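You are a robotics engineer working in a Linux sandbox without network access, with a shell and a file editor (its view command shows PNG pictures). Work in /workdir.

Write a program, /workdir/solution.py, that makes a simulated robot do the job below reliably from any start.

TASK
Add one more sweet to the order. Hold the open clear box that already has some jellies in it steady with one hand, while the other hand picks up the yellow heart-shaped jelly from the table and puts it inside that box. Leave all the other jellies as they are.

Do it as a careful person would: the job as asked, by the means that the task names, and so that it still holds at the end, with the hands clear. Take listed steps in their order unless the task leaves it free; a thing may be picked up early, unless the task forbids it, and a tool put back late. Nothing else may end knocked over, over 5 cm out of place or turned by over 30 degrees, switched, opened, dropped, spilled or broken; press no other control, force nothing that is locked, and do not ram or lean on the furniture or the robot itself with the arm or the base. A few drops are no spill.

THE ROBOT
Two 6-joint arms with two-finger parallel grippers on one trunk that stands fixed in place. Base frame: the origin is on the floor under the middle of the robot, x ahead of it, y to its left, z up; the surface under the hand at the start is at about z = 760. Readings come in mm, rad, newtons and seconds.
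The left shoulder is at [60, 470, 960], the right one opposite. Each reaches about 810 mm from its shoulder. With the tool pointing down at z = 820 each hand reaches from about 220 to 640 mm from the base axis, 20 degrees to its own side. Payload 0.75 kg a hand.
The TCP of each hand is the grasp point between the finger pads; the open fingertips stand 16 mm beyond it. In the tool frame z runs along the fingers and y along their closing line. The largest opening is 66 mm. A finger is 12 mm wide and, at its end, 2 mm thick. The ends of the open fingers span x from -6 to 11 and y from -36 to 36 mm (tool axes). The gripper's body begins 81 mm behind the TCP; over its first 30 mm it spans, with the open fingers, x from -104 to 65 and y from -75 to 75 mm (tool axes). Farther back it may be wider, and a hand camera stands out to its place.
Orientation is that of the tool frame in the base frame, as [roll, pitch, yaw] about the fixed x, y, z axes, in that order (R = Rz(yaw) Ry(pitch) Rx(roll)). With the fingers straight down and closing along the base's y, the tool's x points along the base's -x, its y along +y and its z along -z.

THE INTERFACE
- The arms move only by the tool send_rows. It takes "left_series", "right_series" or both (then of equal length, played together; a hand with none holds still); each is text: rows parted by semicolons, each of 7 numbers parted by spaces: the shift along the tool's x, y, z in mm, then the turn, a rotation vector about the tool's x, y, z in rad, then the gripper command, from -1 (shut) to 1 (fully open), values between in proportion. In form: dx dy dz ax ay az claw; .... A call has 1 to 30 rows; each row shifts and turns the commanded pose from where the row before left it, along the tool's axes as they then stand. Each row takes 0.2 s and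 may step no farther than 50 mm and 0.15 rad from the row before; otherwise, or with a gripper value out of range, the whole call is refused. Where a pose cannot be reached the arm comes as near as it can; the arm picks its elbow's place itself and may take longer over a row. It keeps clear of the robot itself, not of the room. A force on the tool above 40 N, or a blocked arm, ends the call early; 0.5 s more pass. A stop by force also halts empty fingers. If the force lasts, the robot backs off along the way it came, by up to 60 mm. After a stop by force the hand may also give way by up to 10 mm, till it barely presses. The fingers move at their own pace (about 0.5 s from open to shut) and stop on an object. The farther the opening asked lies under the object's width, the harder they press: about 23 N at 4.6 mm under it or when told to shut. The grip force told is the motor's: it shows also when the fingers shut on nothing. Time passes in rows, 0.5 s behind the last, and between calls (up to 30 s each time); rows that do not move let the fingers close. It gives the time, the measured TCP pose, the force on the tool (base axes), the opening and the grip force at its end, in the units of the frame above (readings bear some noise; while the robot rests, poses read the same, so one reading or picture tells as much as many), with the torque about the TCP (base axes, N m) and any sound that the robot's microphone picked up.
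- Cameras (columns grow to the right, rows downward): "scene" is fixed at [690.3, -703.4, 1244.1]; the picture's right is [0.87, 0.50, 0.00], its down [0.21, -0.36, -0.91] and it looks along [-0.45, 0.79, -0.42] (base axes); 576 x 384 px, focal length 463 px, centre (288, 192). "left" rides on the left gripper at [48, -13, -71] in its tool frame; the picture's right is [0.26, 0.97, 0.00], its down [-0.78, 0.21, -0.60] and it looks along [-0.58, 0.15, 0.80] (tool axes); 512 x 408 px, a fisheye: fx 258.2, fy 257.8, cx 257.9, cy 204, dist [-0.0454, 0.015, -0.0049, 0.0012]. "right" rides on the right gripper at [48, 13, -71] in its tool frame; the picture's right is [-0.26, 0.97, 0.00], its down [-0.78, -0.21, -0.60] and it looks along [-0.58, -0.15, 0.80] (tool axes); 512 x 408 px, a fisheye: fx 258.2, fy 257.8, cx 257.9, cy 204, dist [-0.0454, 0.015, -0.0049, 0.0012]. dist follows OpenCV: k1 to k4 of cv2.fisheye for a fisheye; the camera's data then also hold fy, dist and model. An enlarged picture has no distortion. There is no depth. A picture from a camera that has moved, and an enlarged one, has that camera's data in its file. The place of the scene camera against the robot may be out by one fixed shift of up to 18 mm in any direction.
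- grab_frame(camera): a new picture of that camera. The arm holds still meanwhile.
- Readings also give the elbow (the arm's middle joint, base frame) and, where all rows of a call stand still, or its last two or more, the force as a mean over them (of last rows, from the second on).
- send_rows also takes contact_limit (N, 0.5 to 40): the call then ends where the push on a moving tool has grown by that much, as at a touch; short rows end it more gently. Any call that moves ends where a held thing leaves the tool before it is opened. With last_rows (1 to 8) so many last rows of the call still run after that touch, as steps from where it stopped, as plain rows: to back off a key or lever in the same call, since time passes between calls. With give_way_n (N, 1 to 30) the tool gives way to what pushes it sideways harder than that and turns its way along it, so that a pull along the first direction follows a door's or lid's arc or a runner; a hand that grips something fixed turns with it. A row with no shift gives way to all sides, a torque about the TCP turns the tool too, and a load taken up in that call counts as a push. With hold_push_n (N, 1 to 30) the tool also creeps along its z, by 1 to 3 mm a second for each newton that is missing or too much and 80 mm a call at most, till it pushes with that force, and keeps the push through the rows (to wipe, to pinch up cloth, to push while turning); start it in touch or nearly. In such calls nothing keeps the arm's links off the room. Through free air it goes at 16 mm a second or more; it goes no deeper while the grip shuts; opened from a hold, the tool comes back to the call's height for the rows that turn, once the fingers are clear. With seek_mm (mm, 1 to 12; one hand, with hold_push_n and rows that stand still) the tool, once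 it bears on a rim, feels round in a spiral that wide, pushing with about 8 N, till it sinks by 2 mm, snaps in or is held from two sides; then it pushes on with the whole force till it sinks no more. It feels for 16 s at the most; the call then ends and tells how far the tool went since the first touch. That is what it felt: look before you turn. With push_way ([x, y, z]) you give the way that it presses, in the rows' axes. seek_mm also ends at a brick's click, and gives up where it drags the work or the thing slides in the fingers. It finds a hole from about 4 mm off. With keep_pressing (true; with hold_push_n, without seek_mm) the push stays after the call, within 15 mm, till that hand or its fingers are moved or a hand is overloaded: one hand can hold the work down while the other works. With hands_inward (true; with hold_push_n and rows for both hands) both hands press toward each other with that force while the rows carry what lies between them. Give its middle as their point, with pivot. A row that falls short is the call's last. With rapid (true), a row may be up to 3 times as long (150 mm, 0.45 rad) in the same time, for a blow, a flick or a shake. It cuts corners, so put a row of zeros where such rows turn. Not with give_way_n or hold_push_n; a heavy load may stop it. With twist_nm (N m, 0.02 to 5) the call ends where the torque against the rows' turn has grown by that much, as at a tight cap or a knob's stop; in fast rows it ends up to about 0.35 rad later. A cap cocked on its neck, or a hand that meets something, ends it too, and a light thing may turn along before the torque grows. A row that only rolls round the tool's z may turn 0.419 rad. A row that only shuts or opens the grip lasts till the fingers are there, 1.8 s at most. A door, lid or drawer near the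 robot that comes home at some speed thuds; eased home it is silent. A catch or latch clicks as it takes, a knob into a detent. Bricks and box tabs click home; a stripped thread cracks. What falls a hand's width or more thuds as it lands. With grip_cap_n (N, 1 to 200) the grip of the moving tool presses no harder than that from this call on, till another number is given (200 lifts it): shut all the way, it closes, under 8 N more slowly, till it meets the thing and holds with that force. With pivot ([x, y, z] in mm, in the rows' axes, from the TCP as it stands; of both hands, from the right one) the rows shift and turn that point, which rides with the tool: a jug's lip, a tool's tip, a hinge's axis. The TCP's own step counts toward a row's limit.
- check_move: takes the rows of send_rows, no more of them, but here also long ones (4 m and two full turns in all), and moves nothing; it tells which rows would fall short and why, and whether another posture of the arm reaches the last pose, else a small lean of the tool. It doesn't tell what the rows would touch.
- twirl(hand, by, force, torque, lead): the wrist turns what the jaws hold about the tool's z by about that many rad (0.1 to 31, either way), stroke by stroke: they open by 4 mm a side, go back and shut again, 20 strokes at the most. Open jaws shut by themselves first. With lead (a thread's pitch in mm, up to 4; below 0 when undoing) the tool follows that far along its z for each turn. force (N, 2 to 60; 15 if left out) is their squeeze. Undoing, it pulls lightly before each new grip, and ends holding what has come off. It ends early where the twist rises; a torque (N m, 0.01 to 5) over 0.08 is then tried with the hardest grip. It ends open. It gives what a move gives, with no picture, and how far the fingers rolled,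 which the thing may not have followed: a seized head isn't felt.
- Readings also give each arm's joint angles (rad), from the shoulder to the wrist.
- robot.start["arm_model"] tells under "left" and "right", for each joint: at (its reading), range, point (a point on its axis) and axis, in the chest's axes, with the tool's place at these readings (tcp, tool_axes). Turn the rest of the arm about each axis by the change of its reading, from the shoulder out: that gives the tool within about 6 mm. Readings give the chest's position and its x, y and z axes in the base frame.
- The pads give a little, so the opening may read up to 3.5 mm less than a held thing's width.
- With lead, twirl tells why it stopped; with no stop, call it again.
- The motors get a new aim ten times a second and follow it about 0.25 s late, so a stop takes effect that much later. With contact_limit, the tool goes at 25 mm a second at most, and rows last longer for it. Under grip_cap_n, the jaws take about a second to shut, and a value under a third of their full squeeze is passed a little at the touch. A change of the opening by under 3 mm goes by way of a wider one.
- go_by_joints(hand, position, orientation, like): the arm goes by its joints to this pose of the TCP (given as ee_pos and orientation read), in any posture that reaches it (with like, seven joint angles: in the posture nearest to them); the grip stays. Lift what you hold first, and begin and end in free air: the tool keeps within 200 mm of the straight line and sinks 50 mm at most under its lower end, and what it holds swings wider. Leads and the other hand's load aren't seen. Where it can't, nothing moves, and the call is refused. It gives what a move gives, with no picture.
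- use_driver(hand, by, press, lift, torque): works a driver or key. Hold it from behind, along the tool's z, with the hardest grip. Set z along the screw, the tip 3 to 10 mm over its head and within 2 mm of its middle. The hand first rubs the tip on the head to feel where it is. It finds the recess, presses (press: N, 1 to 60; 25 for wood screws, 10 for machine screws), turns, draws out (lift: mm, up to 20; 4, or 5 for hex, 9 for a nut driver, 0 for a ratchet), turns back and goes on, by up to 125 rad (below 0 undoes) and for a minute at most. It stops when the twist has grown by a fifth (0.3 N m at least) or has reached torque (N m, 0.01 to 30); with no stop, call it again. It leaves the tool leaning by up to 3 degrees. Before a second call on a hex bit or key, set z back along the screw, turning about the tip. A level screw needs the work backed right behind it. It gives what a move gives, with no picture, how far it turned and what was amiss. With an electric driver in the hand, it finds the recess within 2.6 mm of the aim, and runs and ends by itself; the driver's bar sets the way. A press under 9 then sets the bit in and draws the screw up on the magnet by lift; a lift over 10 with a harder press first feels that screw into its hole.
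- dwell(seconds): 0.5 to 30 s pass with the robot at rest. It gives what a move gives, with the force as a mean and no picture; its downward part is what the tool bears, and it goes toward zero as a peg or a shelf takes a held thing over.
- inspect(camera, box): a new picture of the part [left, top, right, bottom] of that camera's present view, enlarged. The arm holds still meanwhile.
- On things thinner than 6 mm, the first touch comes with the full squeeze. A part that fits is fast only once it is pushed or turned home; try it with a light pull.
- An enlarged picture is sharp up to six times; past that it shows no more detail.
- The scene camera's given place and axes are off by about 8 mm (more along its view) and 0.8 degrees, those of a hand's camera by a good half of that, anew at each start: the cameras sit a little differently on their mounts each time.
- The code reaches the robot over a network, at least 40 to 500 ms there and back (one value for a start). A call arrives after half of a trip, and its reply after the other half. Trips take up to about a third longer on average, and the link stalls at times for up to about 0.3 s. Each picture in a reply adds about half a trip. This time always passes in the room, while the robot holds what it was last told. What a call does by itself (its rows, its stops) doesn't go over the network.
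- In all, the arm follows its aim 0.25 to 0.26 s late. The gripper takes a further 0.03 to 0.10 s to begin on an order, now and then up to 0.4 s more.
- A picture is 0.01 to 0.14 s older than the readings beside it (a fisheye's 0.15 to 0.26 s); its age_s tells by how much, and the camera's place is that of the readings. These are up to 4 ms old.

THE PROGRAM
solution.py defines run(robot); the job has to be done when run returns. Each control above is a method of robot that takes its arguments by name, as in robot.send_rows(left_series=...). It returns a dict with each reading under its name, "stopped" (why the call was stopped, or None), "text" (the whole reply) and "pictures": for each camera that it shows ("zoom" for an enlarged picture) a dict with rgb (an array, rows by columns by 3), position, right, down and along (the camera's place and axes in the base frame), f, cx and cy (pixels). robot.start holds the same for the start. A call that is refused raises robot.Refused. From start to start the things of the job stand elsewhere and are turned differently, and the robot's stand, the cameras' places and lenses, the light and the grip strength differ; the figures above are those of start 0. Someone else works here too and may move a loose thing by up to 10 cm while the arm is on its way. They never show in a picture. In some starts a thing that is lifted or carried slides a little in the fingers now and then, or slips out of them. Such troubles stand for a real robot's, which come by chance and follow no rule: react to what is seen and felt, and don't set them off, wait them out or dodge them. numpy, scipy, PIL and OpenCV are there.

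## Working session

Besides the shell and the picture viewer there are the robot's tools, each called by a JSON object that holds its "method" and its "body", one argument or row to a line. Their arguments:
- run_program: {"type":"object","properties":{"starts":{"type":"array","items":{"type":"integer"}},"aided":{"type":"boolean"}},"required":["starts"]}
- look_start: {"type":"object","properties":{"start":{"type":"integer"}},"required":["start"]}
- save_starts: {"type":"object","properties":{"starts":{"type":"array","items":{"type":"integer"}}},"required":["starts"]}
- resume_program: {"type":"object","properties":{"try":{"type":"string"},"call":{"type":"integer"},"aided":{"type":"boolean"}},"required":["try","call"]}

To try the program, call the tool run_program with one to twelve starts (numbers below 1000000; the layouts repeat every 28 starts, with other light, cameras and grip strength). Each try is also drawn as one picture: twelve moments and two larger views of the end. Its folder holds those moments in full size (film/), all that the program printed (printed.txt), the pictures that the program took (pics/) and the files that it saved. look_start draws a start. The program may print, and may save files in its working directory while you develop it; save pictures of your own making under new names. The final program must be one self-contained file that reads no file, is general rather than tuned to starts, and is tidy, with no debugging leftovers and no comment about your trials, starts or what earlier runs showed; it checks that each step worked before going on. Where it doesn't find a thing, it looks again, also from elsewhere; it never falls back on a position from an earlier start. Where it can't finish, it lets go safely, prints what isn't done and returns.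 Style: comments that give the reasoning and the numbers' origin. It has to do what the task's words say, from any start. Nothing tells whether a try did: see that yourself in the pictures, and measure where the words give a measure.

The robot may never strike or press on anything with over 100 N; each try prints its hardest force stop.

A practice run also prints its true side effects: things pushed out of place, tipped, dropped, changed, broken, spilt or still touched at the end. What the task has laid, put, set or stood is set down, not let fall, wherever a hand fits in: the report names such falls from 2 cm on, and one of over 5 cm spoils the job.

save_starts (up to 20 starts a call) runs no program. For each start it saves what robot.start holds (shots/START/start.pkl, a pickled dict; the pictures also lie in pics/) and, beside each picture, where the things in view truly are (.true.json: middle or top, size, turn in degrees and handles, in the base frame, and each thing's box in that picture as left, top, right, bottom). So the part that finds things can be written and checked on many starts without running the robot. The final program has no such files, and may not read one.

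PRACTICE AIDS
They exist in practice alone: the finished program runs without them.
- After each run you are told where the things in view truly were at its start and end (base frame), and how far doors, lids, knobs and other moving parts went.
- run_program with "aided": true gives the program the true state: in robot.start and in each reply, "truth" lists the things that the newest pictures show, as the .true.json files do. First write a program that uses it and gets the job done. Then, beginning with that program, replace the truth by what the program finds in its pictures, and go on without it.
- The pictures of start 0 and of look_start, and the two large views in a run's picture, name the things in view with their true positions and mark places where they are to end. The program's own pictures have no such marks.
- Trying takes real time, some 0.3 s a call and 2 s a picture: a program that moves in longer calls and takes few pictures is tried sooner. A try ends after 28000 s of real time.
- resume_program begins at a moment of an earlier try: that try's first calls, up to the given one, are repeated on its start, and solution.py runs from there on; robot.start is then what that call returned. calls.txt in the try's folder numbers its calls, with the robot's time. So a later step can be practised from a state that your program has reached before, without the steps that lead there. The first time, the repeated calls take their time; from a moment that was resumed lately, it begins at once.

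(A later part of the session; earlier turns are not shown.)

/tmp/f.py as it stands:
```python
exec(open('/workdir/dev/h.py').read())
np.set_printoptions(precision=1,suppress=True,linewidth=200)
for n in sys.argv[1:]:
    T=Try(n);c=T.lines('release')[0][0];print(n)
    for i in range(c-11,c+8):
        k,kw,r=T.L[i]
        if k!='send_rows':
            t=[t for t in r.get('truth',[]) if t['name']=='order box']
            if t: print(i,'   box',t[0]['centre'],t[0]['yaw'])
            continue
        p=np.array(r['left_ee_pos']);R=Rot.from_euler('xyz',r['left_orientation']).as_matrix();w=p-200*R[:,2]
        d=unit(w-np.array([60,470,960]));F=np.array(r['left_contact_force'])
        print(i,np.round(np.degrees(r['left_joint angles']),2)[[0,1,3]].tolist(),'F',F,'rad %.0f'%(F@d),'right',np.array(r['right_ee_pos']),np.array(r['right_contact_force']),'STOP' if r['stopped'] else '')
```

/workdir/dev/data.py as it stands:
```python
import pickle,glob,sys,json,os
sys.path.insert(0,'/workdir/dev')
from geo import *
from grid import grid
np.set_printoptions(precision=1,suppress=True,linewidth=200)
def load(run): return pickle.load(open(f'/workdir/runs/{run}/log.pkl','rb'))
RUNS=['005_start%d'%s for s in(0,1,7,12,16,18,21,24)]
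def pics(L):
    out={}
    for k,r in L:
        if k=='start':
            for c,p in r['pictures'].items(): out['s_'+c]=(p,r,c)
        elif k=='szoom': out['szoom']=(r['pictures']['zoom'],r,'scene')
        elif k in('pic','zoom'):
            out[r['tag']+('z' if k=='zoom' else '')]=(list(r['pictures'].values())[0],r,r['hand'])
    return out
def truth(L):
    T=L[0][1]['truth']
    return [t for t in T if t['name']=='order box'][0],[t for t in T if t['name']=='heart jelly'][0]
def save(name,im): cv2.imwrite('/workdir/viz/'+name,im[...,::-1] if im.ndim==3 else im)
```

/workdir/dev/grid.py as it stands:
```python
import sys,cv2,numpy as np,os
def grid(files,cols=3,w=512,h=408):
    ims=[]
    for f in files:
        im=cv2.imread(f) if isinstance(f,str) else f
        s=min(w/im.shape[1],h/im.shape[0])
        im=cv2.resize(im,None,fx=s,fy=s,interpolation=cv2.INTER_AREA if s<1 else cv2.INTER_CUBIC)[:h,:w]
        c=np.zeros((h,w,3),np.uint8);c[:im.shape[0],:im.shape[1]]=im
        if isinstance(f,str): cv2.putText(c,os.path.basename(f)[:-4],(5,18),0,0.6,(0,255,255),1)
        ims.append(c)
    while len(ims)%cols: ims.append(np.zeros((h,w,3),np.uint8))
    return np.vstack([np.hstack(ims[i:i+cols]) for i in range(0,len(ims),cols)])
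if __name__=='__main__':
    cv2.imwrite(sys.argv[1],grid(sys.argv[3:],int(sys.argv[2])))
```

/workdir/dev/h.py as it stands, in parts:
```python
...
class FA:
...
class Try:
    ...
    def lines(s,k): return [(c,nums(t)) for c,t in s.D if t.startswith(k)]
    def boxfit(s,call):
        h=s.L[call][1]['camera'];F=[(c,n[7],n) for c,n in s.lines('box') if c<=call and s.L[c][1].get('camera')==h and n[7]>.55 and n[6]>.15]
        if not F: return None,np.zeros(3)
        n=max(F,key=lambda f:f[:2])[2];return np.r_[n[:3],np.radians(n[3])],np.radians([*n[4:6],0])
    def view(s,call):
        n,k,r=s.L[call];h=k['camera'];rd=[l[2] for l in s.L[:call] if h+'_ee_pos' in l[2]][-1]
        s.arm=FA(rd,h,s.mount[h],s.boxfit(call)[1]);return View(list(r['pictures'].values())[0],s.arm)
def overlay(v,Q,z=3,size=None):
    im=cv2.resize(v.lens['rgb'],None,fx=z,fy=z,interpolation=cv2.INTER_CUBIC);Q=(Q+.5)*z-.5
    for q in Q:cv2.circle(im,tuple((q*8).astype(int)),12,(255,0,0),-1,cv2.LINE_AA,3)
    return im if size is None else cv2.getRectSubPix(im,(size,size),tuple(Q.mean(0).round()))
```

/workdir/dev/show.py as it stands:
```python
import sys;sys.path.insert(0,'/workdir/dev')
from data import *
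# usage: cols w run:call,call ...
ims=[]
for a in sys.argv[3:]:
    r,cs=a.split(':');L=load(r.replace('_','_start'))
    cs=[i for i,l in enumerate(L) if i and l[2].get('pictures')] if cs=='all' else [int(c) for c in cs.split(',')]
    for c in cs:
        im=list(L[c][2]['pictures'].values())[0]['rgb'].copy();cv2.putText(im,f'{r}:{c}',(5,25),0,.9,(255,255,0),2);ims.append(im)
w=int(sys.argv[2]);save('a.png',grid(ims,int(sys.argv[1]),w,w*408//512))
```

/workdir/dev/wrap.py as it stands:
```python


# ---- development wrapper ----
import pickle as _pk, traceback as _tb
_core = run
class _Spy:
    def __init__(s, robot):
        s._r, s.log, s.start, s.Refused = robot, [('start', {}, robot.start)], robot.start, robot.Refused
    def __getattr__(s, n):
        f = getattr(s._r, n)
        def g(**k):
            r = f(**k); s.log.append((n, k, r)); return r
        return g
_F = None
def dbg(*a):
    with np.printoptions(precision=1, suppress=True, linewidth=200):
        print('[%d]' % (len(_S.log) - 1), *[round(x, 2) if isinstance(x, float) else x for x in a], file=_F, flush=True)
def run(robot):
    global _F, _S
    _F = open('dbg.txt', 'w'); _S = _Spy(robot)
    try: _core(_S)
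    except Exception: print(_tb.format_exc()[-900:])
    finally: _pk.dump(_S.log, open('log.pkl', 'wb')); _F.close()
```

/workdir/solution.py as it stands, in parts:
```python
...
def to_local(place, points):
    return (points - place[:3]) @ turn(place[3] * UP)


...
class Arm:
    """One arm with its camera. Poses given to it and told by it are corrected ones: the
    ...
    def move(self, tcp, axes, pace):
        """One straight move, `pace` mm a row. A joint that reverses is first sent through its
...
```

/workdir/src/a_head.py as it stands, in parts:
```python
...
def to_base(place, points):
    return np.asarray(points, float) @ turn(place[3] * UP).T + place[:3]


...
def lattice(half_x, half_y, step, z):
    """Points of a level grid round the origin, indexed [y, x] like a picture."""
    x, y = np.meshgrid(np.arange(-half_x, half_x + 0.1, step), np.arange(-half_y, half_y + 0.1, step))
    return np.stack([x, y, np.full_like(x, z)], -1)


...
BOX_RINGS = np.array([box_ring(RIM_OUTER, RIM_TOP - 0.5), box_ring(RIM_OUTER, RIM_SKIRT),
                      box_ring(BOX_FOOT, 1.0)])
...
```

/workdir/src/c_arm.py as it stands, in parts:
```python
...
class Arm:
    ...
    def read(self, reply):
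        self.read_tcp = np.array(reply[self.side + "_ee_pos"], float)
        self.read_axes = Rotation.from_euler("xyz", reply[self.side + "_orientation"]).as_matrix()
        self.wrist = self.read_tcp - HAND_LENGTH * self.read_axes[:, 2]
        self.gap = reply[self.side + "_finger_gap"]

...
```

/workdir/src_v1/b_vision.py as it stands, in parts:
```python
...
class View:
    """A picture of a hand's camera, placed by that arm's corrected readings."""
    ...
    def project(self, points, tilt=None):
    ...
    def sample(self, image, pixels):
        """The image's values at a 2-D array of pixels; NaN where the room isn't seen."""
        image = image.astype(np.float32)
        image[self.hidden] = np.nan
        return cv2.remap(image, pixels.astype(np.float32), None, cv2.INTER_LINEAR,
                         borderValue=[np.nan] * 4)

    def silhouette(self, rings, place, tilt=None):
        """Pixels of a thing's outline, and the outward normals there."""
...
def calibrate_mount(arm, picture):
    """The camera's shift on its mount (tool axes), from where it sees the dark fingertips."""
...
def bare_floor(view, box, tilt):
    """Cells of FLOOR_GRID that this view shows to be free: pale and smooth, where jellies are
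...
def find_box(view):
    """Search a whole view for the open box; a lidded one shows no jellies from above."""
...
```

View /workdir/runs/013_start21/film.png

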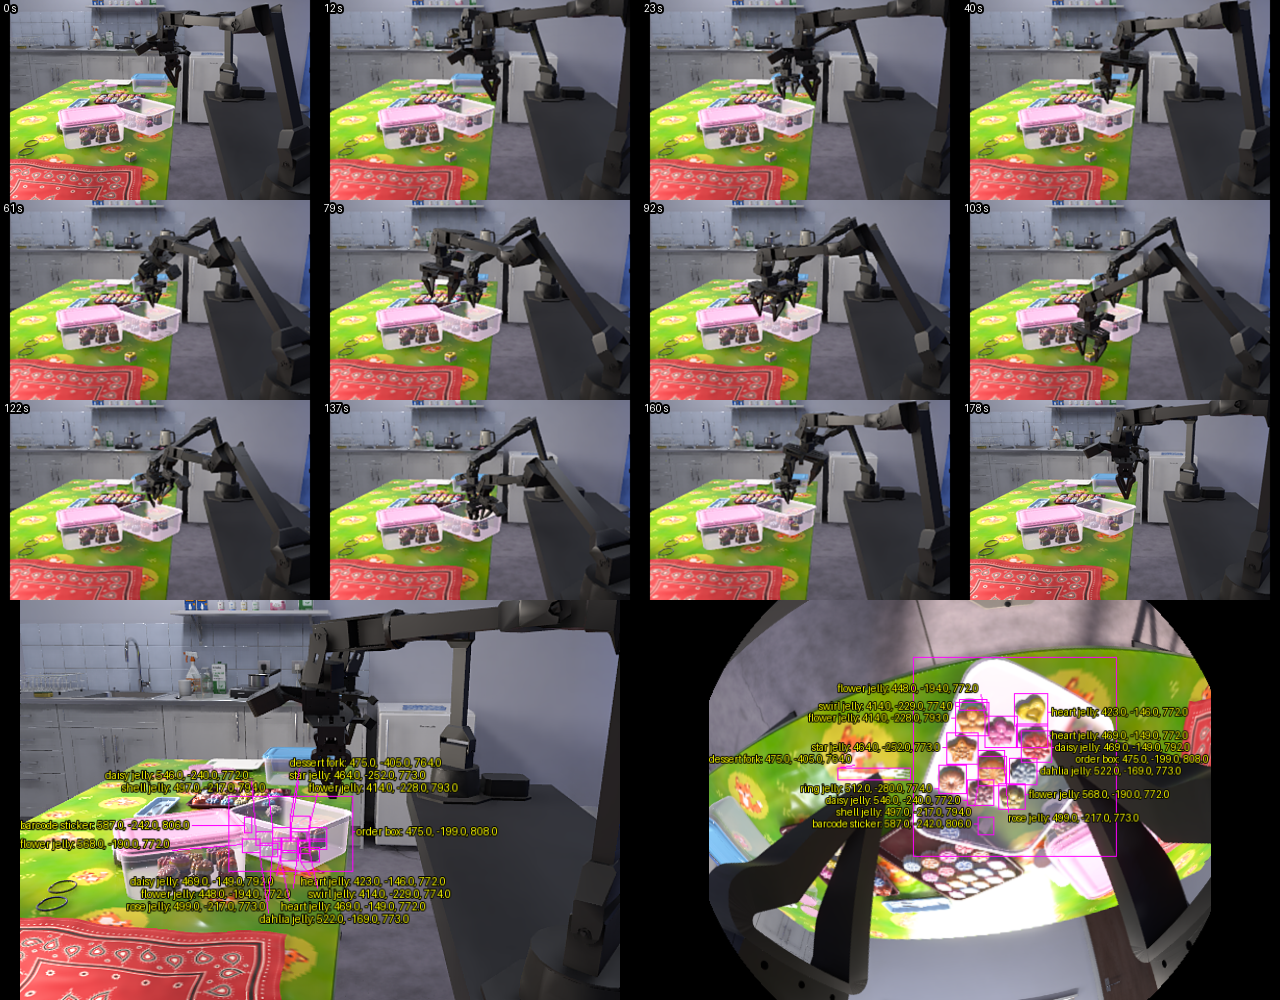

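```bash
cd /workdir && cat > dev/tops.py <<'E'
exec(open('/workdir/dev/h.py').read())
ims=[];J=np.array([(-52,41),(-5,26),(45,25)])
for n in sys.argv[1:]:
    T=Try(n)
    for c in [c for c,_ in T.lines('free')][1:]:
        v=T.view(c);box,tilt=T.boxfit(c);f=bare_floor(v,box,tilt)[0];print(n,c,box[:3],np.degrees(box[3]).round(1),np.degrees(tilt).round(1))
        t=np.nan_to_num(v.sample(v.rgb,v.project(to_base(box,lattice(80,110,.5,12))))).astype(np.uint8)
        m=cv2.resize(f.astype(np.uint8),t.shape[1::-1],interpolation=0)
        cv2.drawContours(t,cv2.findContours(m,cv2.RETR_LIST,1)[0],-1,(255,0,0),1)
        for j in J:cv2.circle(t,tuple((j+[80,110])*2),41,(0,0,255),1)
        t=t[::-1].copy();cv2.putText(t,f'{n}:{c}',(5,25),0,.7,(0,0,0),2);ims.append(t)
save('a.png',tile(ims,4,321,441))
E
python dev/tops.py 013_21 013_31; python /tmp/f.py 013_30; grep -v "box \[\|free" runs/013_start30/dbg.txt | cut -c1-130 | tail -22 | head -16
```

```text
013_21 4 [ 480.8 -212.4  767.1] 52.7 [-3.6 -1.   0. ]
013_21 20 [ 457.6 -207.3  760. ] 52.8 [-1.3  5.6  0. ]
013_21 24 [ 424.5 -145.8  761.3] 52.1 [-1.1  6.   0. ]
013_21 62 [ 426.7 -136.4  761.3] 52.5 [-0.   5.4  0. ]
013_31 4 [430.4 -53.2 764.9] 55.1 [-0.4 -0.4  0. ]
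013_31 20 [432.8 -41.7 763.1] 56.4 [-0.1  0.3  0. ]
013_31 56 [433.6 -40.2 762.8] 56.6 [0.  0.2 0. ]
013_30
39 [28.19, 27.1, 79.41] F [ 1.9  0.1 -8. ] rad -1 right [ 477.1 -200.1  858.2] [ 2.1  0.7 -4. ] 
40 [42.28, 31.28, 69.33] F [-15.7  15.3  -3.9] rad -22 right [ 477.3 -200.2  858.4] [ 0.7  1.3 -2.5] 
41 [53.4, 42.28, 49.22] F [-17.   21.9  -4.3] rad -28 right [ 477.4 -200.2  858.6] [ 1.2  0.9 -2.5] 
42 [55.69, 47.73, 39.08] F [-18.4  27.6  -6.6] rad -34 right [ 477.4 -200.2  858.7] [ 1.2  0.6 -2.8] 
44 [55.58, 51.39, 39.42] F [-7.2  8.8  2.2] rad -11 right [ 477.4 -200.2  858.8] [ 1.8  0.5 -2.3] 
46 [55.18, 55.12, 39.42] F [-9.3 12.8  1.2] rad -15 right [ 477.4 -200.2  858.8] [ 0.9  1.  -3.6] 
48 [55.18, 57.81, 39.88] F [-4.2  4.9  4.7] rad -6 right [ 477.4 -200.2  858.9] [ 1.9  1.1 -3.2] 
49 [54.89, 60.5, 40.79] F [-2.7  3.2  3.9] rad -4 right [ 477.5 -200.2  859.2] [ 1.2  0.8 -2.9] 
51 [54.89, 60.5, 40.91] F [-6.6  7.8  3.9] rad -10 right [ 477.5 -200.2  859.2] [ 0.   0.3 -2.4] 
53 [54.77, 57.98, 40.22] F [ 1.2 -3.1 -7.3] rad 2 right [ 477.5 -200.2  859.3] [ 0.7  0.5 -3. ] 
54 [54.89, 57.3, 39.48] F [-2.   3.6 -7.3] rad -5 right [ 477.5 -200.2  859.3] [ 0.9  0.7 -1.8] 
55 [54.89, 50.31, 39.02] F [ 1.2 -0.9 -8.5] rad -1 right [ 477.5 -200.2  859.4] [ 2.2  0.  -2.7] 
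56 [51.22, 37.59, 39.48] F [-1.1  1.1 -9.6] rad -6 right [ 477.5 -200.2  859.4] [ 0.9 -0.1 -2.7] 
[36] grip off [-0.2  0.6  1.1]
[37] fingers left 31.6
[38]  go left [478.2 243.9 920. ] [-0.4  1.2 -5.5] reach 501.9 31.6
[39] fingers left 31.6
[39] plan [16. 66. 21.] [-2.8 13.4 88.7] 3.13 [-23.7 -19.1   4.2] [14.8 19.1 23.2]
[42]  go left [429.9 -22.6 937.4] [0.3 1.1 6.8] reach 588.1 31.6
[44]  go left [432.5 -24.3 904.3] [-0.5 -0.4  0.5] reach 587.5 31.6
[46]  go left [435.9 -26.2 868.8] [ 0.4  0.  -2.5] reach 587.8 31.6
[48]  go left [439.2 -27.8 833.3] [ 0.3 -1.5  2.5] reach 587.4 31.6
[49]  go left [441.4 -28.7 803.4] [-0.1  0.9  0.6] reach 585.9 31.6
[50] release at [16.7 66.6 21.6]
[51] fingers left 46.6
[53]  go left [441.2 -27.9 843. ] [ -0.5   2.1 -10.6] reach 586.4 46.6
[54]  go left [441.2 -27.9 843. ] [ 0.1 -0.  -0.1] reach 587.5 46.6
[55]  go left [441.3 -27.9 920. ] [-0.8  0.3 -0.2] reach 588.3 46.6
[56]  go left [ 447.   -11.5 1051. ] [-0.1  0.5  1.2] reach 587.4 66.0
```

View /workdir/viz/a.png

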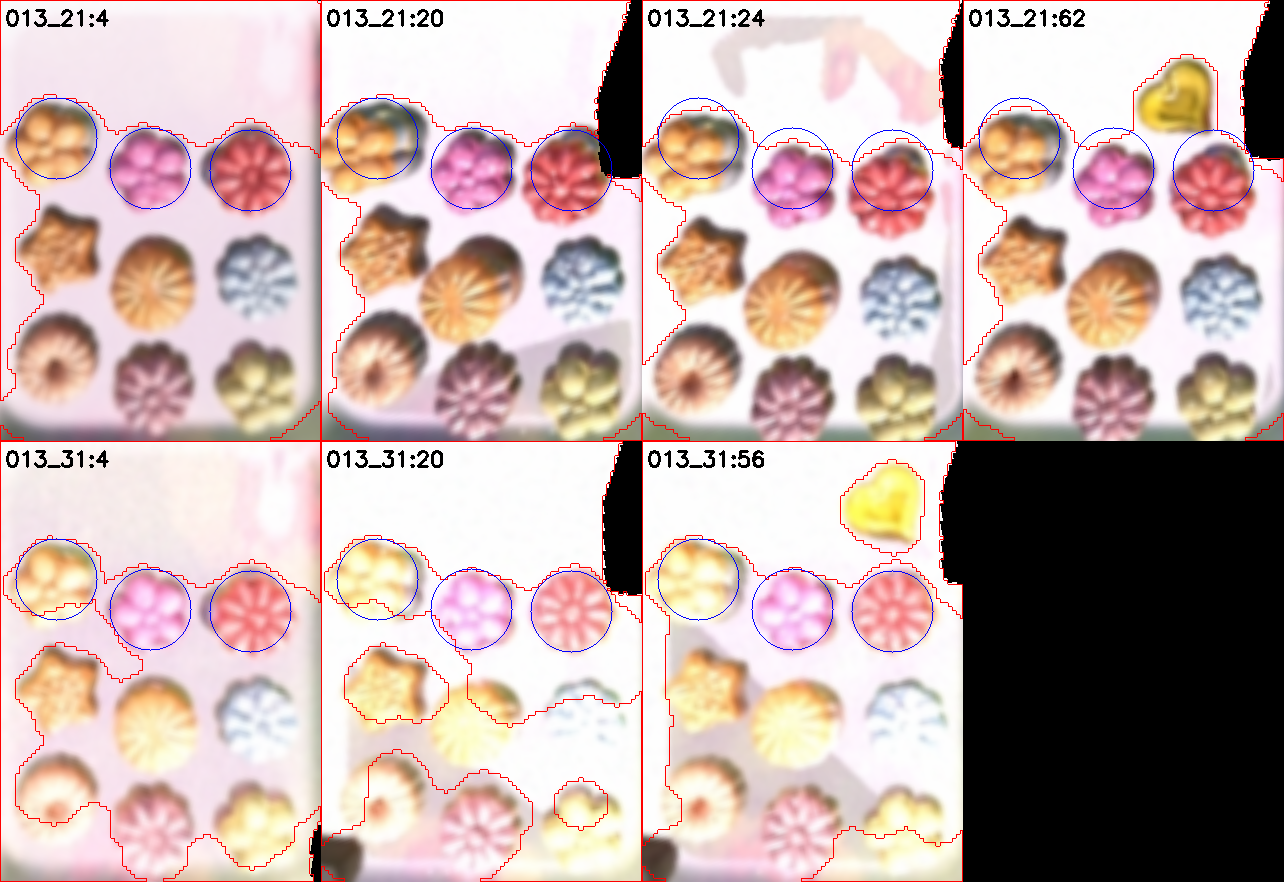

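```bash
cd /workdir && cat > dev/holder.py <<'E'
exec(open('/workdir/dev/h.py').read())
np.set_printoptions(precision=1,suppress=True,linewidth=200)
for n in sys.argv[1:]:
    T=Try(n);print(n);last=None
    for i,(k,kw,r) in enumerate(T.L):
        if k=='send_rows' and r['right_ee_pos'][2]<890:
            p=np.array(r['right_ee_pos'])
            if last is None or np.linalg.norm(p-last)>1 or 'right_series' in kw:
                print(i,'R' if 'right_series' in kw else 'L',r['clock'],p,np.degrees(r['right_orientation']),r['right_finger_gap'],r['right_gripper_force'],r['right_contact_force']);last=p
E
python dev/holder.py 013_30 013_21; sed -n 1,40p runs/013_start30/dbg.txt | grep -v free | tail -22 | cut -c1-110; python dev/show.py 3 512 013_30:10,12 013_21:13
```

```text
013_30
9 R 22.5 [ 474.5 -204.5  877.4] [179.7   2.8 145.1] 66.0 0.0 [3.4, 1.7, 6.6]
11 R 25.3 [ 474.8 -202.4  851. ] [179.6   2.6 145.6] 66.0 0.1 [3.3, 2.2, 6.0]
13 R 27.4 [ 475.1 -201.1  847.9] [179.8   2.3 145.6] 66.0 0.1 [-12.1, -7.7, 0.6]
14 R 28.8 [ 474.7 -201.9  846.4] [179.6   2.1 145.6] 66.0 0.1 [16.5, 11.7, -3.2]
15 R 30.3 [ 474.9 -201.9  849.8] [179.7   2.1 145.6] 66.0 0.0 [6.9, 4.8, -5.5]
16 R 32.5 [ 475.1 -201.7  850.5] [179.6   2.1 145.6] 20.1 0.1 [6.3, 5.2, -4.1]
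17 R 35.1 [ 476.1 -202.1  851.4] [179.5   2.4 145.7] 8.8 20.5 [-1.1, -0.5, -0.9]
18 L 42.0 [ 476.7 -201.4  853.3] [179.3   2.4 145.7] 8.5 19.9 [1.5, 2.2, -5.9]
19 L 48.9 [ 477.2 -200.9  854.5] [179.1   2.4 145.7] 8.5 19.8 [2.4, 1.0, -5.1]
22 L 56.7 [ 477.1 -200.7  855.7] [179.    2.4 145.7] 8.5 19.1 [3.2, 1.5, -4.7]
27 L 71.2 [ 477.2 -200.6  856.8] [178.9   2.4 145.7] 8.5 19.5 [0.8, 1.4, -4.0]
33 L 84.7 [ 477.3 -200.2  857.8] [178.9   2.5 145.7] 8.5 19.2 [1.6, 1.1, -4.2]
44 L 118.6 [ 477.4 -200.2  858.8] [178.8   2.5 145.6] 8.5 19.0 [1.8, 0.5, -2.3]
61 R 158.4 [ 478.  -199.9  859.6] [178.5   2.7 145.6] 46.2 0.1 [9.3, 6.0, 0.4]
013_21
9 R 23.2 [ 470.7 -302.5  879.6] [177.3  -2.1 141.1] 66.1 0.1 [4.4, 1.2, 5.9]
11 R 25.6 [ 472.  -301.9  857.4] [177.3  -2.  141. ] 66.1 0.1 [3.4, 1.2, 6.6]
12 R 26.9 [ 471.8 -302.5  854.3] [177.1  -1.8 140.6] 66.1 0.0 [3.5, 0.6, 6.3]
14 R 28.6 [ 471.3 -303.4  851.7] [177.6  -1.5 140.5] 66.1 0.1 [-11.1, -5.5, 2.1]
15 R 30.9 [ 471.2 -303.2  851.4] [177.8  -1.6 140.3] 20.2 0.1 [-11.1, -5.5, 1.2]
16 R 33.4 [ 471.2 -303.   851.1] [177.8  -1.9 140.3] 8.3 17.1 [-13.7, -4.4, -0.8]
18 L 46.9 [ 472.4 -302.8  850.9] [177.7  -1.9 140.3] 8.3 17.7 [-6.0, -2.8, 1.9]
21 R 60.6 [ 438.9 -246.8  851.1] [177.8  -1.5 139.7] 8.5 17.8 [8.2, 2.5, -2.5]
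22 R 62.3 [ 436.1 -242.2  851.1] [177.7  -1.7 140. ] 8.3 17.5 [12.3, 3.4, -2.5]
25 L 71.4 [ 435.  -241.4  851.4] [177.7  -1.8 140.1] 8.3 17.8 [7.4, 3.1, -3.7]
29 L 80.4 [ 434.4 -240.8  852. ] [177.6  -1.8 140.2] 8.3 17.3 [5.1, 2.2, -3.4]
37 L 98.0 [ 434.  -240.5  852.9] [177.5  -1.7 140.2] 8.3 17.3 [2.2, 1.0, -3.4]
46 L 114.9 [ 434.  -240.   853.8] [177.4  -1.7 140.3] 8.1 16.7 [2.4, 1.5, -2.3]
63 R 150.9 [ 468.4 -295.3  850.5] [177.6  -2.1 142. ] 8.5 17.6 [-17.6, -3.4, 2.1]
64 R 151.8 [ 468.5 -295.4  850.5] [177.6  -2.1 142. ] 8.5 18.1 [-17.7, -3.3, 2.5]
65 R 153.7 [ 470.9 -301.9  850.7] [177.7  -2.2 141.1] 8.5 17.7 [11.1, 7.2, 3.3]
67 L 167.2 [ 470.4 -303.4  850.4] [177.7  -2.2 140.8] 8.5 17.6 [4.8, 3.6, 1.8]
69 R 171.0 [ 471.4 -306.6  850.4] [177.9  -2.  140.1] 46.4 0.0 [0.9, -0.2, 0.0]
[6] box [471.6 -96.2 762. ] [54.4  1.3  2.5] 0.42 1.0
[7]  go right [ 465.1 -199.8  913. ] [0.1 1.6 3.3] reach 510.8 66.0
[8] box [471.8 -95.5 760.8] [55.   1.1  2.3] 0.28 1.0
[9]  go right [ 466.4 -199.1  876.8] [ 0.  -1.5  0.4] reach 501.6 66.0
[10] box [471.7 -95.4 760.7] [55.4  0.9  2.2] 0.23 1.0
[11]  go right [ 467.1 -199.   851.7] [-0.1 -0.1 -1. ] reach 497.4 66.0
[12] box [471.9 -95.1 760.6] [55.6  0.9  2.2] 0.22 1.0
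[13]  go right [ 467.6 -198.8  849.6] [-0.3  0.7 -1.8] reach 498.8 66.0
[14]  go right [ 467.6 -198.8  849.6] [-0.7 -0.1 -3.3] reach 497.2 66.0
[15]  go right [ 467.6 -198.8  849.6] [-0.5 -0.1  0.1] reach 498.4 66.0
[16] fingers right 20.1
[17] fingers right 8.8
[20]  go left [ 430.3  -28.2 1041.6] [-1.5 -0.4 -3.3] reach 588.0 66.0
[21] box [489.8 -77.5 770.4] [57.3  4.1 -3. ] 0.8 0.79
[21] box [464.5 -54.9 760.8] [146.9   2.   -1.6] 0.84 0.52
[21] box [ 428.6 -104.7  759.5] [146.4   0.7  -0.4] 0.82 0.41
[21] box [ 474.5 -345.4  759.8] [10.3 -0.9  1.3] 0.9 0.07
[21] box [ 459.4 -290.6  761.3] [4.1 1.  2.7] 1.0 0.15
[21] plan [16.  66.  19.9] [-2.8 13.4 88.7] 3.12 [-23.4 -19.1   3.1] [15.1 19.1 22. ]
[22]  go left [ 400.  150. 1020.] [ 1.5 -0.9 -2.5] reach 535.0 66.0
[24] heart [474.8 250.1 764.9] 287.44 1.0 1.0 1.0 [100.   40.   37.8  12.2]
[25]  go left [514.8 220.1 994.9] [-1.4 -0.6  1.5] reach 569.5 66.0
```

```bash
cd /workdir && cat > /tmp/exp.py <<'E'
def run(robot):
    a=Arm(robot,'right');a.opening=0
    def show(tag):
        T=robot.grab_frame(camera='scene')['truth'];b=[t for t in T if t['name']=='order box'][0];B=np.r_[b['centre'][:2],760,np.radians(b['yaw'])]
        dbg(tag,a.tcp,b['centre'],b['yaw'],b['tilt'],[(t['name'][:4],*to_local(B,np.array(t['centre'])).round().astype(int).tolist()) for n in('swirl','star','rose') for t in T if t['name'].startswith(n)])
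    show('S');p,R=a.tcp,a.axes
    for f,pace in((.25,2.5),(.5,2.5),(1,2.5),(.5,2.5),(0,2.5),(1,8),(0,8),(1,1),(0,1)):
        a.move(p+f*np.array([-36,60,0]),R,pace);show('S %.2f %.1f'%(f,pace))
E
cat src/[a-e]_*.py /tmp/exp.py dev/wrap.py > solution.py
```

```text
(no output)
```

{"method": "resume_program", "body": {
  "try": "013_start21",
  "call": 16,
  "aided": true
}}

```text
start 21: the program ran to its end; ended at 90 s after 23 calls; force stops 0; side effects: open box is still touched; picture: runs/014_start21/film.png
truly, at the start (base frame, mm): order box middle [480.0, -197.0, 808.0], turned 55.0 degrees; heart jelly middle [480.0, 140.0, 769.0]; flower jelly middle [417.0, -216.0, 793.0]; swirl jelly middle [417.0, -216.0, 774.0]; shell jelly middle [501.0, -216.0, 794.0]; star jelly middle [463.0, -246.0, 773.0]; flower jelly middle [456.0, -186.0, 772.0]; daisy jelly middle [485.0, -146.0, 792.0]; rose jelly middle [503.0, -217.0, 773.0]; heart jelly middle [485.0, -146.0, 772.0]; ring jelly middle [507.0, -280.0, 774.0]; dahlia jelly middle [533.0, -174.0, 773.0]; daisy jelly middle [547.0, -248.0, 772.0]; barcode sticker middle [590.0, -245.0, 806.0], turned 62.0 degrees; dessert fork middle [475.0, -405.0, 764.0], turned 76.0 degrees; flower jelly middle [578.0, -205.0, 772.0]
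truly, at the end (base frame, mm): order box middle [473.0, -195.0, 808.0], turned 57.0 degrees; heart jelly middle [480.0, 140.0, 769.0]; star jelly middle [467.0, -260.0, 774.0]; ring jelly middle [518.0, -282.0, 775.0]; shell jelly middle [496.0, -220.0, 794.0]; flower jelly middle [419.0, -233.0, 794.0]; swirl jelly middle [419.0, -234.0, 774.0]; rose jelly middle [498.0, -220.0, 773.0]; daisy jelly middle [546.0, -238.0, 772.0]; flower jelly middle [444.0, -203.0, 772.0]; dessert fork middle [475.0, -405.0, 764.0], turned 76.0 degrees; barcode sticker middle [585.0, -237.0, 807.0], turned 64.0 degrees; daisy jelly middle [460.0, -157.0, 793.0]; dahlia jelly middle [515.0, -171.0, 773.0]; heart jelly middle [460.0, -157.0, 772.0]; flower jelly middle [563.0, -187.0, 772.0]
```

```bash
cd /workdir && cat runs/014_start21/dbg.txt
```

```text
[1] S [ 471.3 -302.9  851.1] [480.0, -198.0, 808.0] 54.0 0 [('swir', -52, 40, 14), ('star', -50, -15, 13), ('rose', -3, -30, 13)]
[3] S 0.25 2.5 [ 467.2 -292.4  850.9] [476.0, -188.0, 808.0] 54.0 0 [('swir', -52, 39, 14), ('star', -50, -16, 13), ('rose', -3, -32, 13)]
[5] S 0.50 2.5 [ 453.4 -274.7  851. ] [463.0, -170.0, 808.0] 54.0 0 [('swir', -53, 37, 14), ('star', -51, -18, 13), ('rose', -5, -34, 13)]
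[7] S 1.00 2.5 [ 432.6 -239.9  851.2] [441.0, -135.0, 808.0] 55.0 0 [('swir', -54, 34, 14), ('star', -53, -21, 13), ('rose', -6, -37, 13)]
[9] S 0.50 2.5 [ 447.7 -264.4  850.6] [451.0, -159.0, 808.0] 57.0 0 [('swir', -55, 36, 14), ('star', -53, -20, 13), ('rose', -5, -34, 13)]
[11] S 0.00 2.5 [ 470.4 -302.9  850.3] [477.0, -198.0, 808.0] 55.0 0 [('swir', -57, 38, 14), ('star', -53, -16, 13), ('rose', -5, -31, 13)]
[13] S 1.00 8.0 [ 441.1 -250.9  850.5] [453.0, -147.0, 808.0] 53.0 0 [('swir', -57, 39, 14), ('star', -53, -16, 13), ('rose', -5, -30, 13)]
[15] S 0.00 8.0 [ 466.2 -294.6  850.2] [469.0, -190.0, 808.0] 57.0 0 [('swir', -57, 38, 14), ('star', -53, -16, 13), ('rose', -6, -30, 13)]
[19] S 1.00 1.0 [ 439.4 -252.4  850.7] [451.0, -148.0, 808.0] 53.0 0 [('swir', -57, 31, 14), ('star', -56, -24, 13), ('rose', -8, -40, 13)]
[23] S 0.00 1.0 [ 469.5 -299.5  851.3] [473.0, -195.0, 808.0] 57.0 0 [('swir', -62, 24, 14), ('star', -58, -30, 14), ('rose', -7, -35, 13)]
```

{"method": "save_starts", "body": {
  "starts": [100,101,102,103,104,105,106,107,108,109,110,111,112,113,114,115,116,117,118,119]
}}

```text
shots/100: start.pkl, pics/000_scene.true.json, pics/000_right.true.json, pics/000_left.true.json
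shots/101: start.pkl, pics/000_scene.true.json, pics/000_right.true.json, pics/000_left.true.json
shots/102: start.pkl, pics/000_scene.true.json, pics/000_right.true.json, pics/000_left.true.json
shots/103: start.pkl, pics/000_scene.true.json, pics/000_right.true.json, pics/000_left.true.json
shots/104: start.pkl, pics/000_scene.true.json, pics/000_right.true.json, pics/000_left.true.json
shots/105: start.pkl, pics/000_scene.true.json, pics/000_right.true.json, pics/000_left.true.json
shots/106: start.pkl, pics/000_scene.true.json, pics/000_right.true.json, pics/000_left.true.json
shots/107: start.pkl, pics/000_scene.true.json, pics/000_right.true.json, pics/000_left.true.json
shots/108: start.pkl, pics/000_scene.true.json, pics/000_right.true.json, pics/000_left.true.json
shots/109: start.pkl, pics/000_scene.true.json, pics/000_right.true.json, pics/000_left.true.json
shots/110: start.pkl, pics/000_scene.true.json, pics/000_right.true.json, pics/000_left.true.json
shots/111: start.pkl, pics/000_scene.true.json, pics/000_right.true.json, pics/000_left.true.json
shots/112: start.pkl, pics/000_scene.true.json, pics/000_right.true.json, pics/000_left.true.json
shots/113: start.pkl, pics/000_scene.true.json, pics/000_right.true.json, pics/000_left.true.json
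shots/114: start.pkl, pics/000_scene.true.json, pics/000_right.true.json, pics/000_left.true.json
shots/115: start.pkl, pics/000_scene.true.json, pics/000_right.true.json, pics/000_left.true.json
shots/116: start.pkl, pics/000_scene.true.json, pics/000_right.true.json, pics/000_left.true.json
shots/117: start.pkl, pics/000_scene.true.json, pics/000_right.true.json, pics/000_left.true.json
shots/118: start.pkl, pics/000_scene.true.json, pics/000_right.true.json, pics/000_left.true.json
shots/119: start.pkl, pics/000_scene.true.json, pics/000_right.true.json, pics/000_left.true.json
```

{"method": "save_starts", "body": {
  "starts": [120,121,122,123,124,125,126,127,128,129,130,131,132,133,134,135,136,137,138,139]
}}

```text
shots/120: start.pkl, pics/000_scene.true.json, pics/000_right.true.json, pics/000_left.true.json
shots/121: start.pkl, pics/000_scene.true.json, pics/000_right.true.json, pics/000_left.true.json
shots/122: start.pkl, pics/000_scene.true.json, pics/000_right.true.json, pics/000_left.true.json
shots/123: start.pkl, pics/000_scene.true.json, pics/000_right.true.json, pics/000_left.true.json
shots/124: start.pkl, pics/000_scene.true.json, pics/000_right.true.json, pics/000_left.true.json
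shots/125: start.pkl, pics/000_scene.true.json, pics/000_right.true.json, pics/000_left.true.json
shots/126: start.pkl, pics/000_scene.true.json, pics/000_right.true.json, pics/000_left.true.json
shots/127: start.pkl, pics/000_scene.true.json, pics/000_right.true.json, pics/000_left.true.json
shots/128: start.pkl, pics/000_scene.true.json, pics/000_right.true.json, pics/000_left.true.json
shots/129: start.pkl, pics/000_scene.true.json, pics/000_right.true.json, pics/000_left.true.json
shots/130: start.pkl, pics/000_scene.true.json, pics/000_right.true.json, pics/000_left.true.json
shots/131: start.pkl, pics/000_scene.true.json, pics/000_right.true.json, pics/000_left.true.json
shots/132: start.pkl, pics/000_scene.true.json, pics/000_right.true.json, pics/000_left.true.json
shots/133: start.pkl, pics/000_scene.true.json, pics/000_right.true.json, pics/000_left.true.json
shots/134: start.pkl, pics/000_scene.true.json, pics/000_right.true.json, pics/000_left.true.json
shots/135: start.pkl, pics/000_scene.true.json, pics/000_right.true.json, pics/000_left.true.json
shots/136: start.pkl, pics/000_scene.true.json, pics/000_right.true.json, pics/000_left.true.json
shots/137: start.pkl, pics/000_scene.true.json, pics/000_right.true.json, pics/000_left.true.json
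shots/138: start.pkl, pics/000_scene.true.json, pics/000_right.true.json, pics/000_left.true.json
shots/139: start.pkl, pics/000_scene.true.json, pics/000_right.true.json, pics/000_left.true.json
```

{"method": "save_starts", "body": {
  "starts": [140,141,142,143,144,145,146,147,148,149,150,151,152,153,154,155,156,157,158,31]
}}

```text
shots/140: start.pkl, pics/000_scene.true.json, pics/000_right.true.json, pics/000_left.true.json
shots/141: start.pkl, pics/000_scene.true.json, pics/000_right.true.json, pics/000_left.true.json
shots/142: start.pkl, pics/000_scene.true.json, pics/000_right.true.json, pics/000_left.true.json
shots/143: start.pkl, pics/000_scene.true.json, pics/000_right.true.json, pics/000_left.true.json
shots/144: start.pkl, pics/000_scene.true.json, pics/000_right.true.json, pics/000_left.true.json
shots/145: start.pkl, pics/000_scene.true.json, pics/000_right.true.json, pics/000_left.true.json
shots/146: start.pkl, pics/000_scene.true.json, pics/000_right.true.json, pics/000_left.true.json
shots/147: start.pkl, pics/000_scene.true.json, pics/000_right.true.json, pics/000_left.true.json
shots/148: start.pkl, pics/000_scene.true.json, pics/000_right.true.json, pics/000_left.true.json
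shots/149: start.pkl, pics/000_scene.true.json, pics/000_right.true.json, pics/000_left.true.json
shots/150: start.pkl, pics/000_scene.true.json, pics/000_right.true.json, pics/000_left.true.json
shots/151: start.pkl, pics/000_scene.true.json, pics/000_right.true.json, pics/000_left.true.json
shots/152: start.pkl, pics/000_scene.true.json, pics/000_right.true.json, pics/000_left.true.json
shots/153: start.pkl, pics/000_scene.true.json, pics/000_right.true.json, pics/000_left.true.json
shots/154: start.pkl, pics/000_scene.true.json, pics/000_right.true.json, pics/000_left.true.json
shots/155: start.pkl, pics/000_scene.true.json, pics/000_right.true.json, pics/000_left.true.json
shots/156: start.pkl, pics/000_scene.true.json, pics/000_right.true.json, pics/000_left.true.json
shots/157: start.pkl, pics/000_scene.true.json, pics/000_right.true.json, pics/000_left.true.json
shots/158: start.pkl, pics/000_scene.true.json, pics/000_right.true.json, pics/000_left.true.json
shots/31: start.pkl, pics/000_scene.true.json, pics/000_right.true.json, pics/000_left.true.json
```

```bash
cd /workdir && nproc && cat > /tmp/g.py <<'E'
exec(open('/workdir/dev/h.py').read())
from multiprocessing import Pool
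cv2.setNumThreads(1)
LOG=[]
def dbg(*a):LOG.append(a)
def one(s):
    st=pickle.load(open(f'/workdir/shots/{s}/start.pkl','rb'));o=[s]
    T=sum([json.load(open(f))['things'] for f in glob.glob(f'/workdir/shots/{s}/pics/*.true.json')],[]);b=[t for t in T if t['name']=='order box'][0]
    for h in('left','right'):
        a=FA(st,h);p=st['pictures'][h];LOG.clear();m=calibrate_mount(a,p);r,g,bl=np.moveaxis(p['rgb'].astype(float),2,0);c=(g>1.15*r)&(g>1.6*bl)&(g>30)
        o+=[np.median(p['rgb'][c],0).astype(int).tolist(),round(float((p['rgb'].min(2)>250).mean()),2),round(float(LOG[-1][-1]),2),round(float(np.linalg.norm(LOG[-1][2])))]
    a.mount=LOG[-1][2];f=find_box(View(p,a))
    o+=[None if f is None else (round(float(np.linalg.norm(f[0][:2]-b['centre'][:2]))),round(float(np.degrees(f[0][3])%180)),round(float(f[2]),2))]
    return o
S=sorted(int(os.path.basename(d)) for d in glob.glob('/workdir/shots/*'))
R=Pool(4).map(one,S);pickle.dump(R,open('/tmp/R.pkl','wb'))
for k in(1,5):
    R.sort(key=lambda o:o[k][1]);print(k);[print(o) for o in R[:3]+R[-5:]]
print('bad');[print(o) for o in R if o[3]<.8 or o[7]<.8 or o[9] is None or o[9][0]>45 or abs(o[9][1]-55)>10 or o[9][2]<.7 or o[0]==31]
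E
OMP_NUM_THREADS=1 python /tmp/g.py
```

```text
2
1
[15, [97, 135, 21], 0.0, 0.98, 12, [103, 149, 24], 0.0, 1.0, 7, (11, 55, 0.94)]
[24, [97, 141, 22], 0.0, 1.0, 5, [111, 158, 28], 0.0, 1.0, 3, (11, 56, 0.95)]
[0, [102, 143, 24], 0.01, 0.88, 6, [91, 125, 19], 0.0, 0.98, 9, (18, 52, 0.96)]
[116, [151, 211, 37], 0.01, 0.97, 4, [127, 180, 32], 0.0, 1.0, 9, (5, 57, 0.96)]
[20, [148, 212, 40], 0.01, 0.97, 10, [126, 178, 35], 0.0, 0.97, 3, (16, 53, 0.96)]
[16, [158, 218, 39], 0.03, 1.0, 5, [123, 168, 27], 0.0, 0.98, 6, (20, 60, 0.98)]
[103, [158, 220, 39], 0.07, 1.0, 6, [129, 177, 28], 0.0, 0.95, 5, (6, 54, 0.94)]
[31, [182, 243, 37], 0.1, 0.98, 5, [144, 190, 30], 0.0, 0.93, 9, (8, 56, 0.93)]
5
[4, [114, 151, 24], 0.0, 1.0, 6, [77, 105, 13], 0.0, 0.98, 4, (37, 57, 0.8)]
[0, [102, 143, 24], 0.01, 0.88, 6, [91, 125, 19], 0.0, 0.98, 9, (18, 52, 0.96)]
[150, [133, 185, 30], 0.01, 1.0, 7, [93, 130, 18], 0.0, 1.0, 6, (11, 53, 0.96)]
[107, [120, 171, 27], 0.0, 0.98, 9, [141, 198, 37], 0.0, 0.98, 7, (4, 56, 0.98)]
[101, [129, 178, 28], 0.0, 1.0, 1, [147, 198, 34], 0.03, 1.0, 4, (8, 56, 0.91)]
[149, [136, 182, 25], 0.0, 1.0, 6, [150, 199, 32], 0.05, 1.0, 4, (16, 51, 0.94)]
[7, [136, 185, 25], 0.0, 1.0, 3, [143, 199, 34], 0.01, 0.98, 4, (7, 53, 0.89)]
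[119, [126, 171, 29], 0.0, 1.0, 7, [180, 247, 49], 0.11, 0.95, 12, (12, 53, 0.94)]
bad
[25, [100, 150, 25], 0.0, 0.95, 12, [115, 155, 24], 0.0, 0.98, 6, (20, 54, 0.67)]
[109, [114, 153, 24], 0.02, 0.95, 4, [109, 161, 27], 0.04, 0.97, 6, (683, 87, 0.73)]
[105, [139, 193, 41], 0.02, 1.0, 3, [125, 170, 32], 0.04, 0.67, 10, (16, 53, 0.97)]
[5, [134, 178, 32], 0.01, 1.0, 7, [127, 172, 28], 0.0, 0.78, 7, (15, 54, 0.8)]
[31, [182, 243, 37], 0.1, 0.98, 5, [144, 190, 30], 0.0, 0.93, 9, (8, 56, 0.93)]
```

```bash
cd /workdir && cat > /tmp/g.py <<'E'
exec(open('/workdir/dev/h.py').read())
np.set_printoptions(precision=1,suppress=True,linewidth=200)
ims=[]
for s in (109,25,105):
    st=pickle.load(open(f'/workdir/shots/{s}/start.pkl','rb'));a=FA(st,'right');p=st['pictures']['right'];a.mount=calibrate_mount(a,p);v=View(p,a);f=find_box(v)
    ims.append(overlay(v,v.silhouette(BOX_RINGS,f[0],f[1])[0],2))
save('a.png',tile(ims,3,600,478))
E
python /tmp/g.py
```

```text
    mount right [ 2.7 -0.   5.7] 0.97
    box [ 530.7 -778.   760. ] [87.2  1.1 -3. ] 0.87 0.69
    box [ 532.4 -777.6  761. ] [87.2  1.1 -3.2] 0.87 0.73
    box [ 469.  -813.5  762.2] [-1.5  0.3  0.3] 0.81 0.45
    box [ 440.6 -786.7  757.6] [89.6 -0.3  0.4] 0.88 0.26
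    box [ 404.1 -618.   768.5] [87.5 -1.8  3.4] 0.76 0.21
    free [ 532.4 -777.6  761. ] 0.15 1.0
    mount right [ 3.9 -0.5 -4.4] 0.98
    box [ 478.  -116.4  761. ] [54.2  1.9  0.6] 0.81 0.67
    box [ 602.5 -133.9  753.4] [139.8   2.   -5.4] 0.91 0.42
    box [ 570.5 -170.7  755.3] [52.5  1.6 -0.5] 0.98 0.55
    box [ 418.4 -366.9  759.7] [-2.2 -0.6  1.1] 0.73 0.04
    box [ 508.3 -103.6  746.1] [142.6  -1.9  -3.5] 0.76 0.63
    free [ 478.  -116.4  761. ] 0.2 0.92
    mount right [-4.6  5.5  7.6] 0.67
    box [ 474.9 -211.8  763.4] [52.6 -3.  -1. ] 0.84 0.97
    box [ 539.5 -200.9  750.9] [142.5  -1.   -2.3] 0.74 0.51
    box [ 492.6 -176.5  749.8] [142.1  -4.1  -4.3] 0.77 0.68
    box [ 524.3 -243.5  758.6] [53.2 -0.7  0.9] 0.86 0.43
    box [ 551.  -245.8  761.2] [58.9 -0.9 -1.4] 0.87 0.23
    free [ 474.9 -211.8  763.4] 0.35 0.92
```

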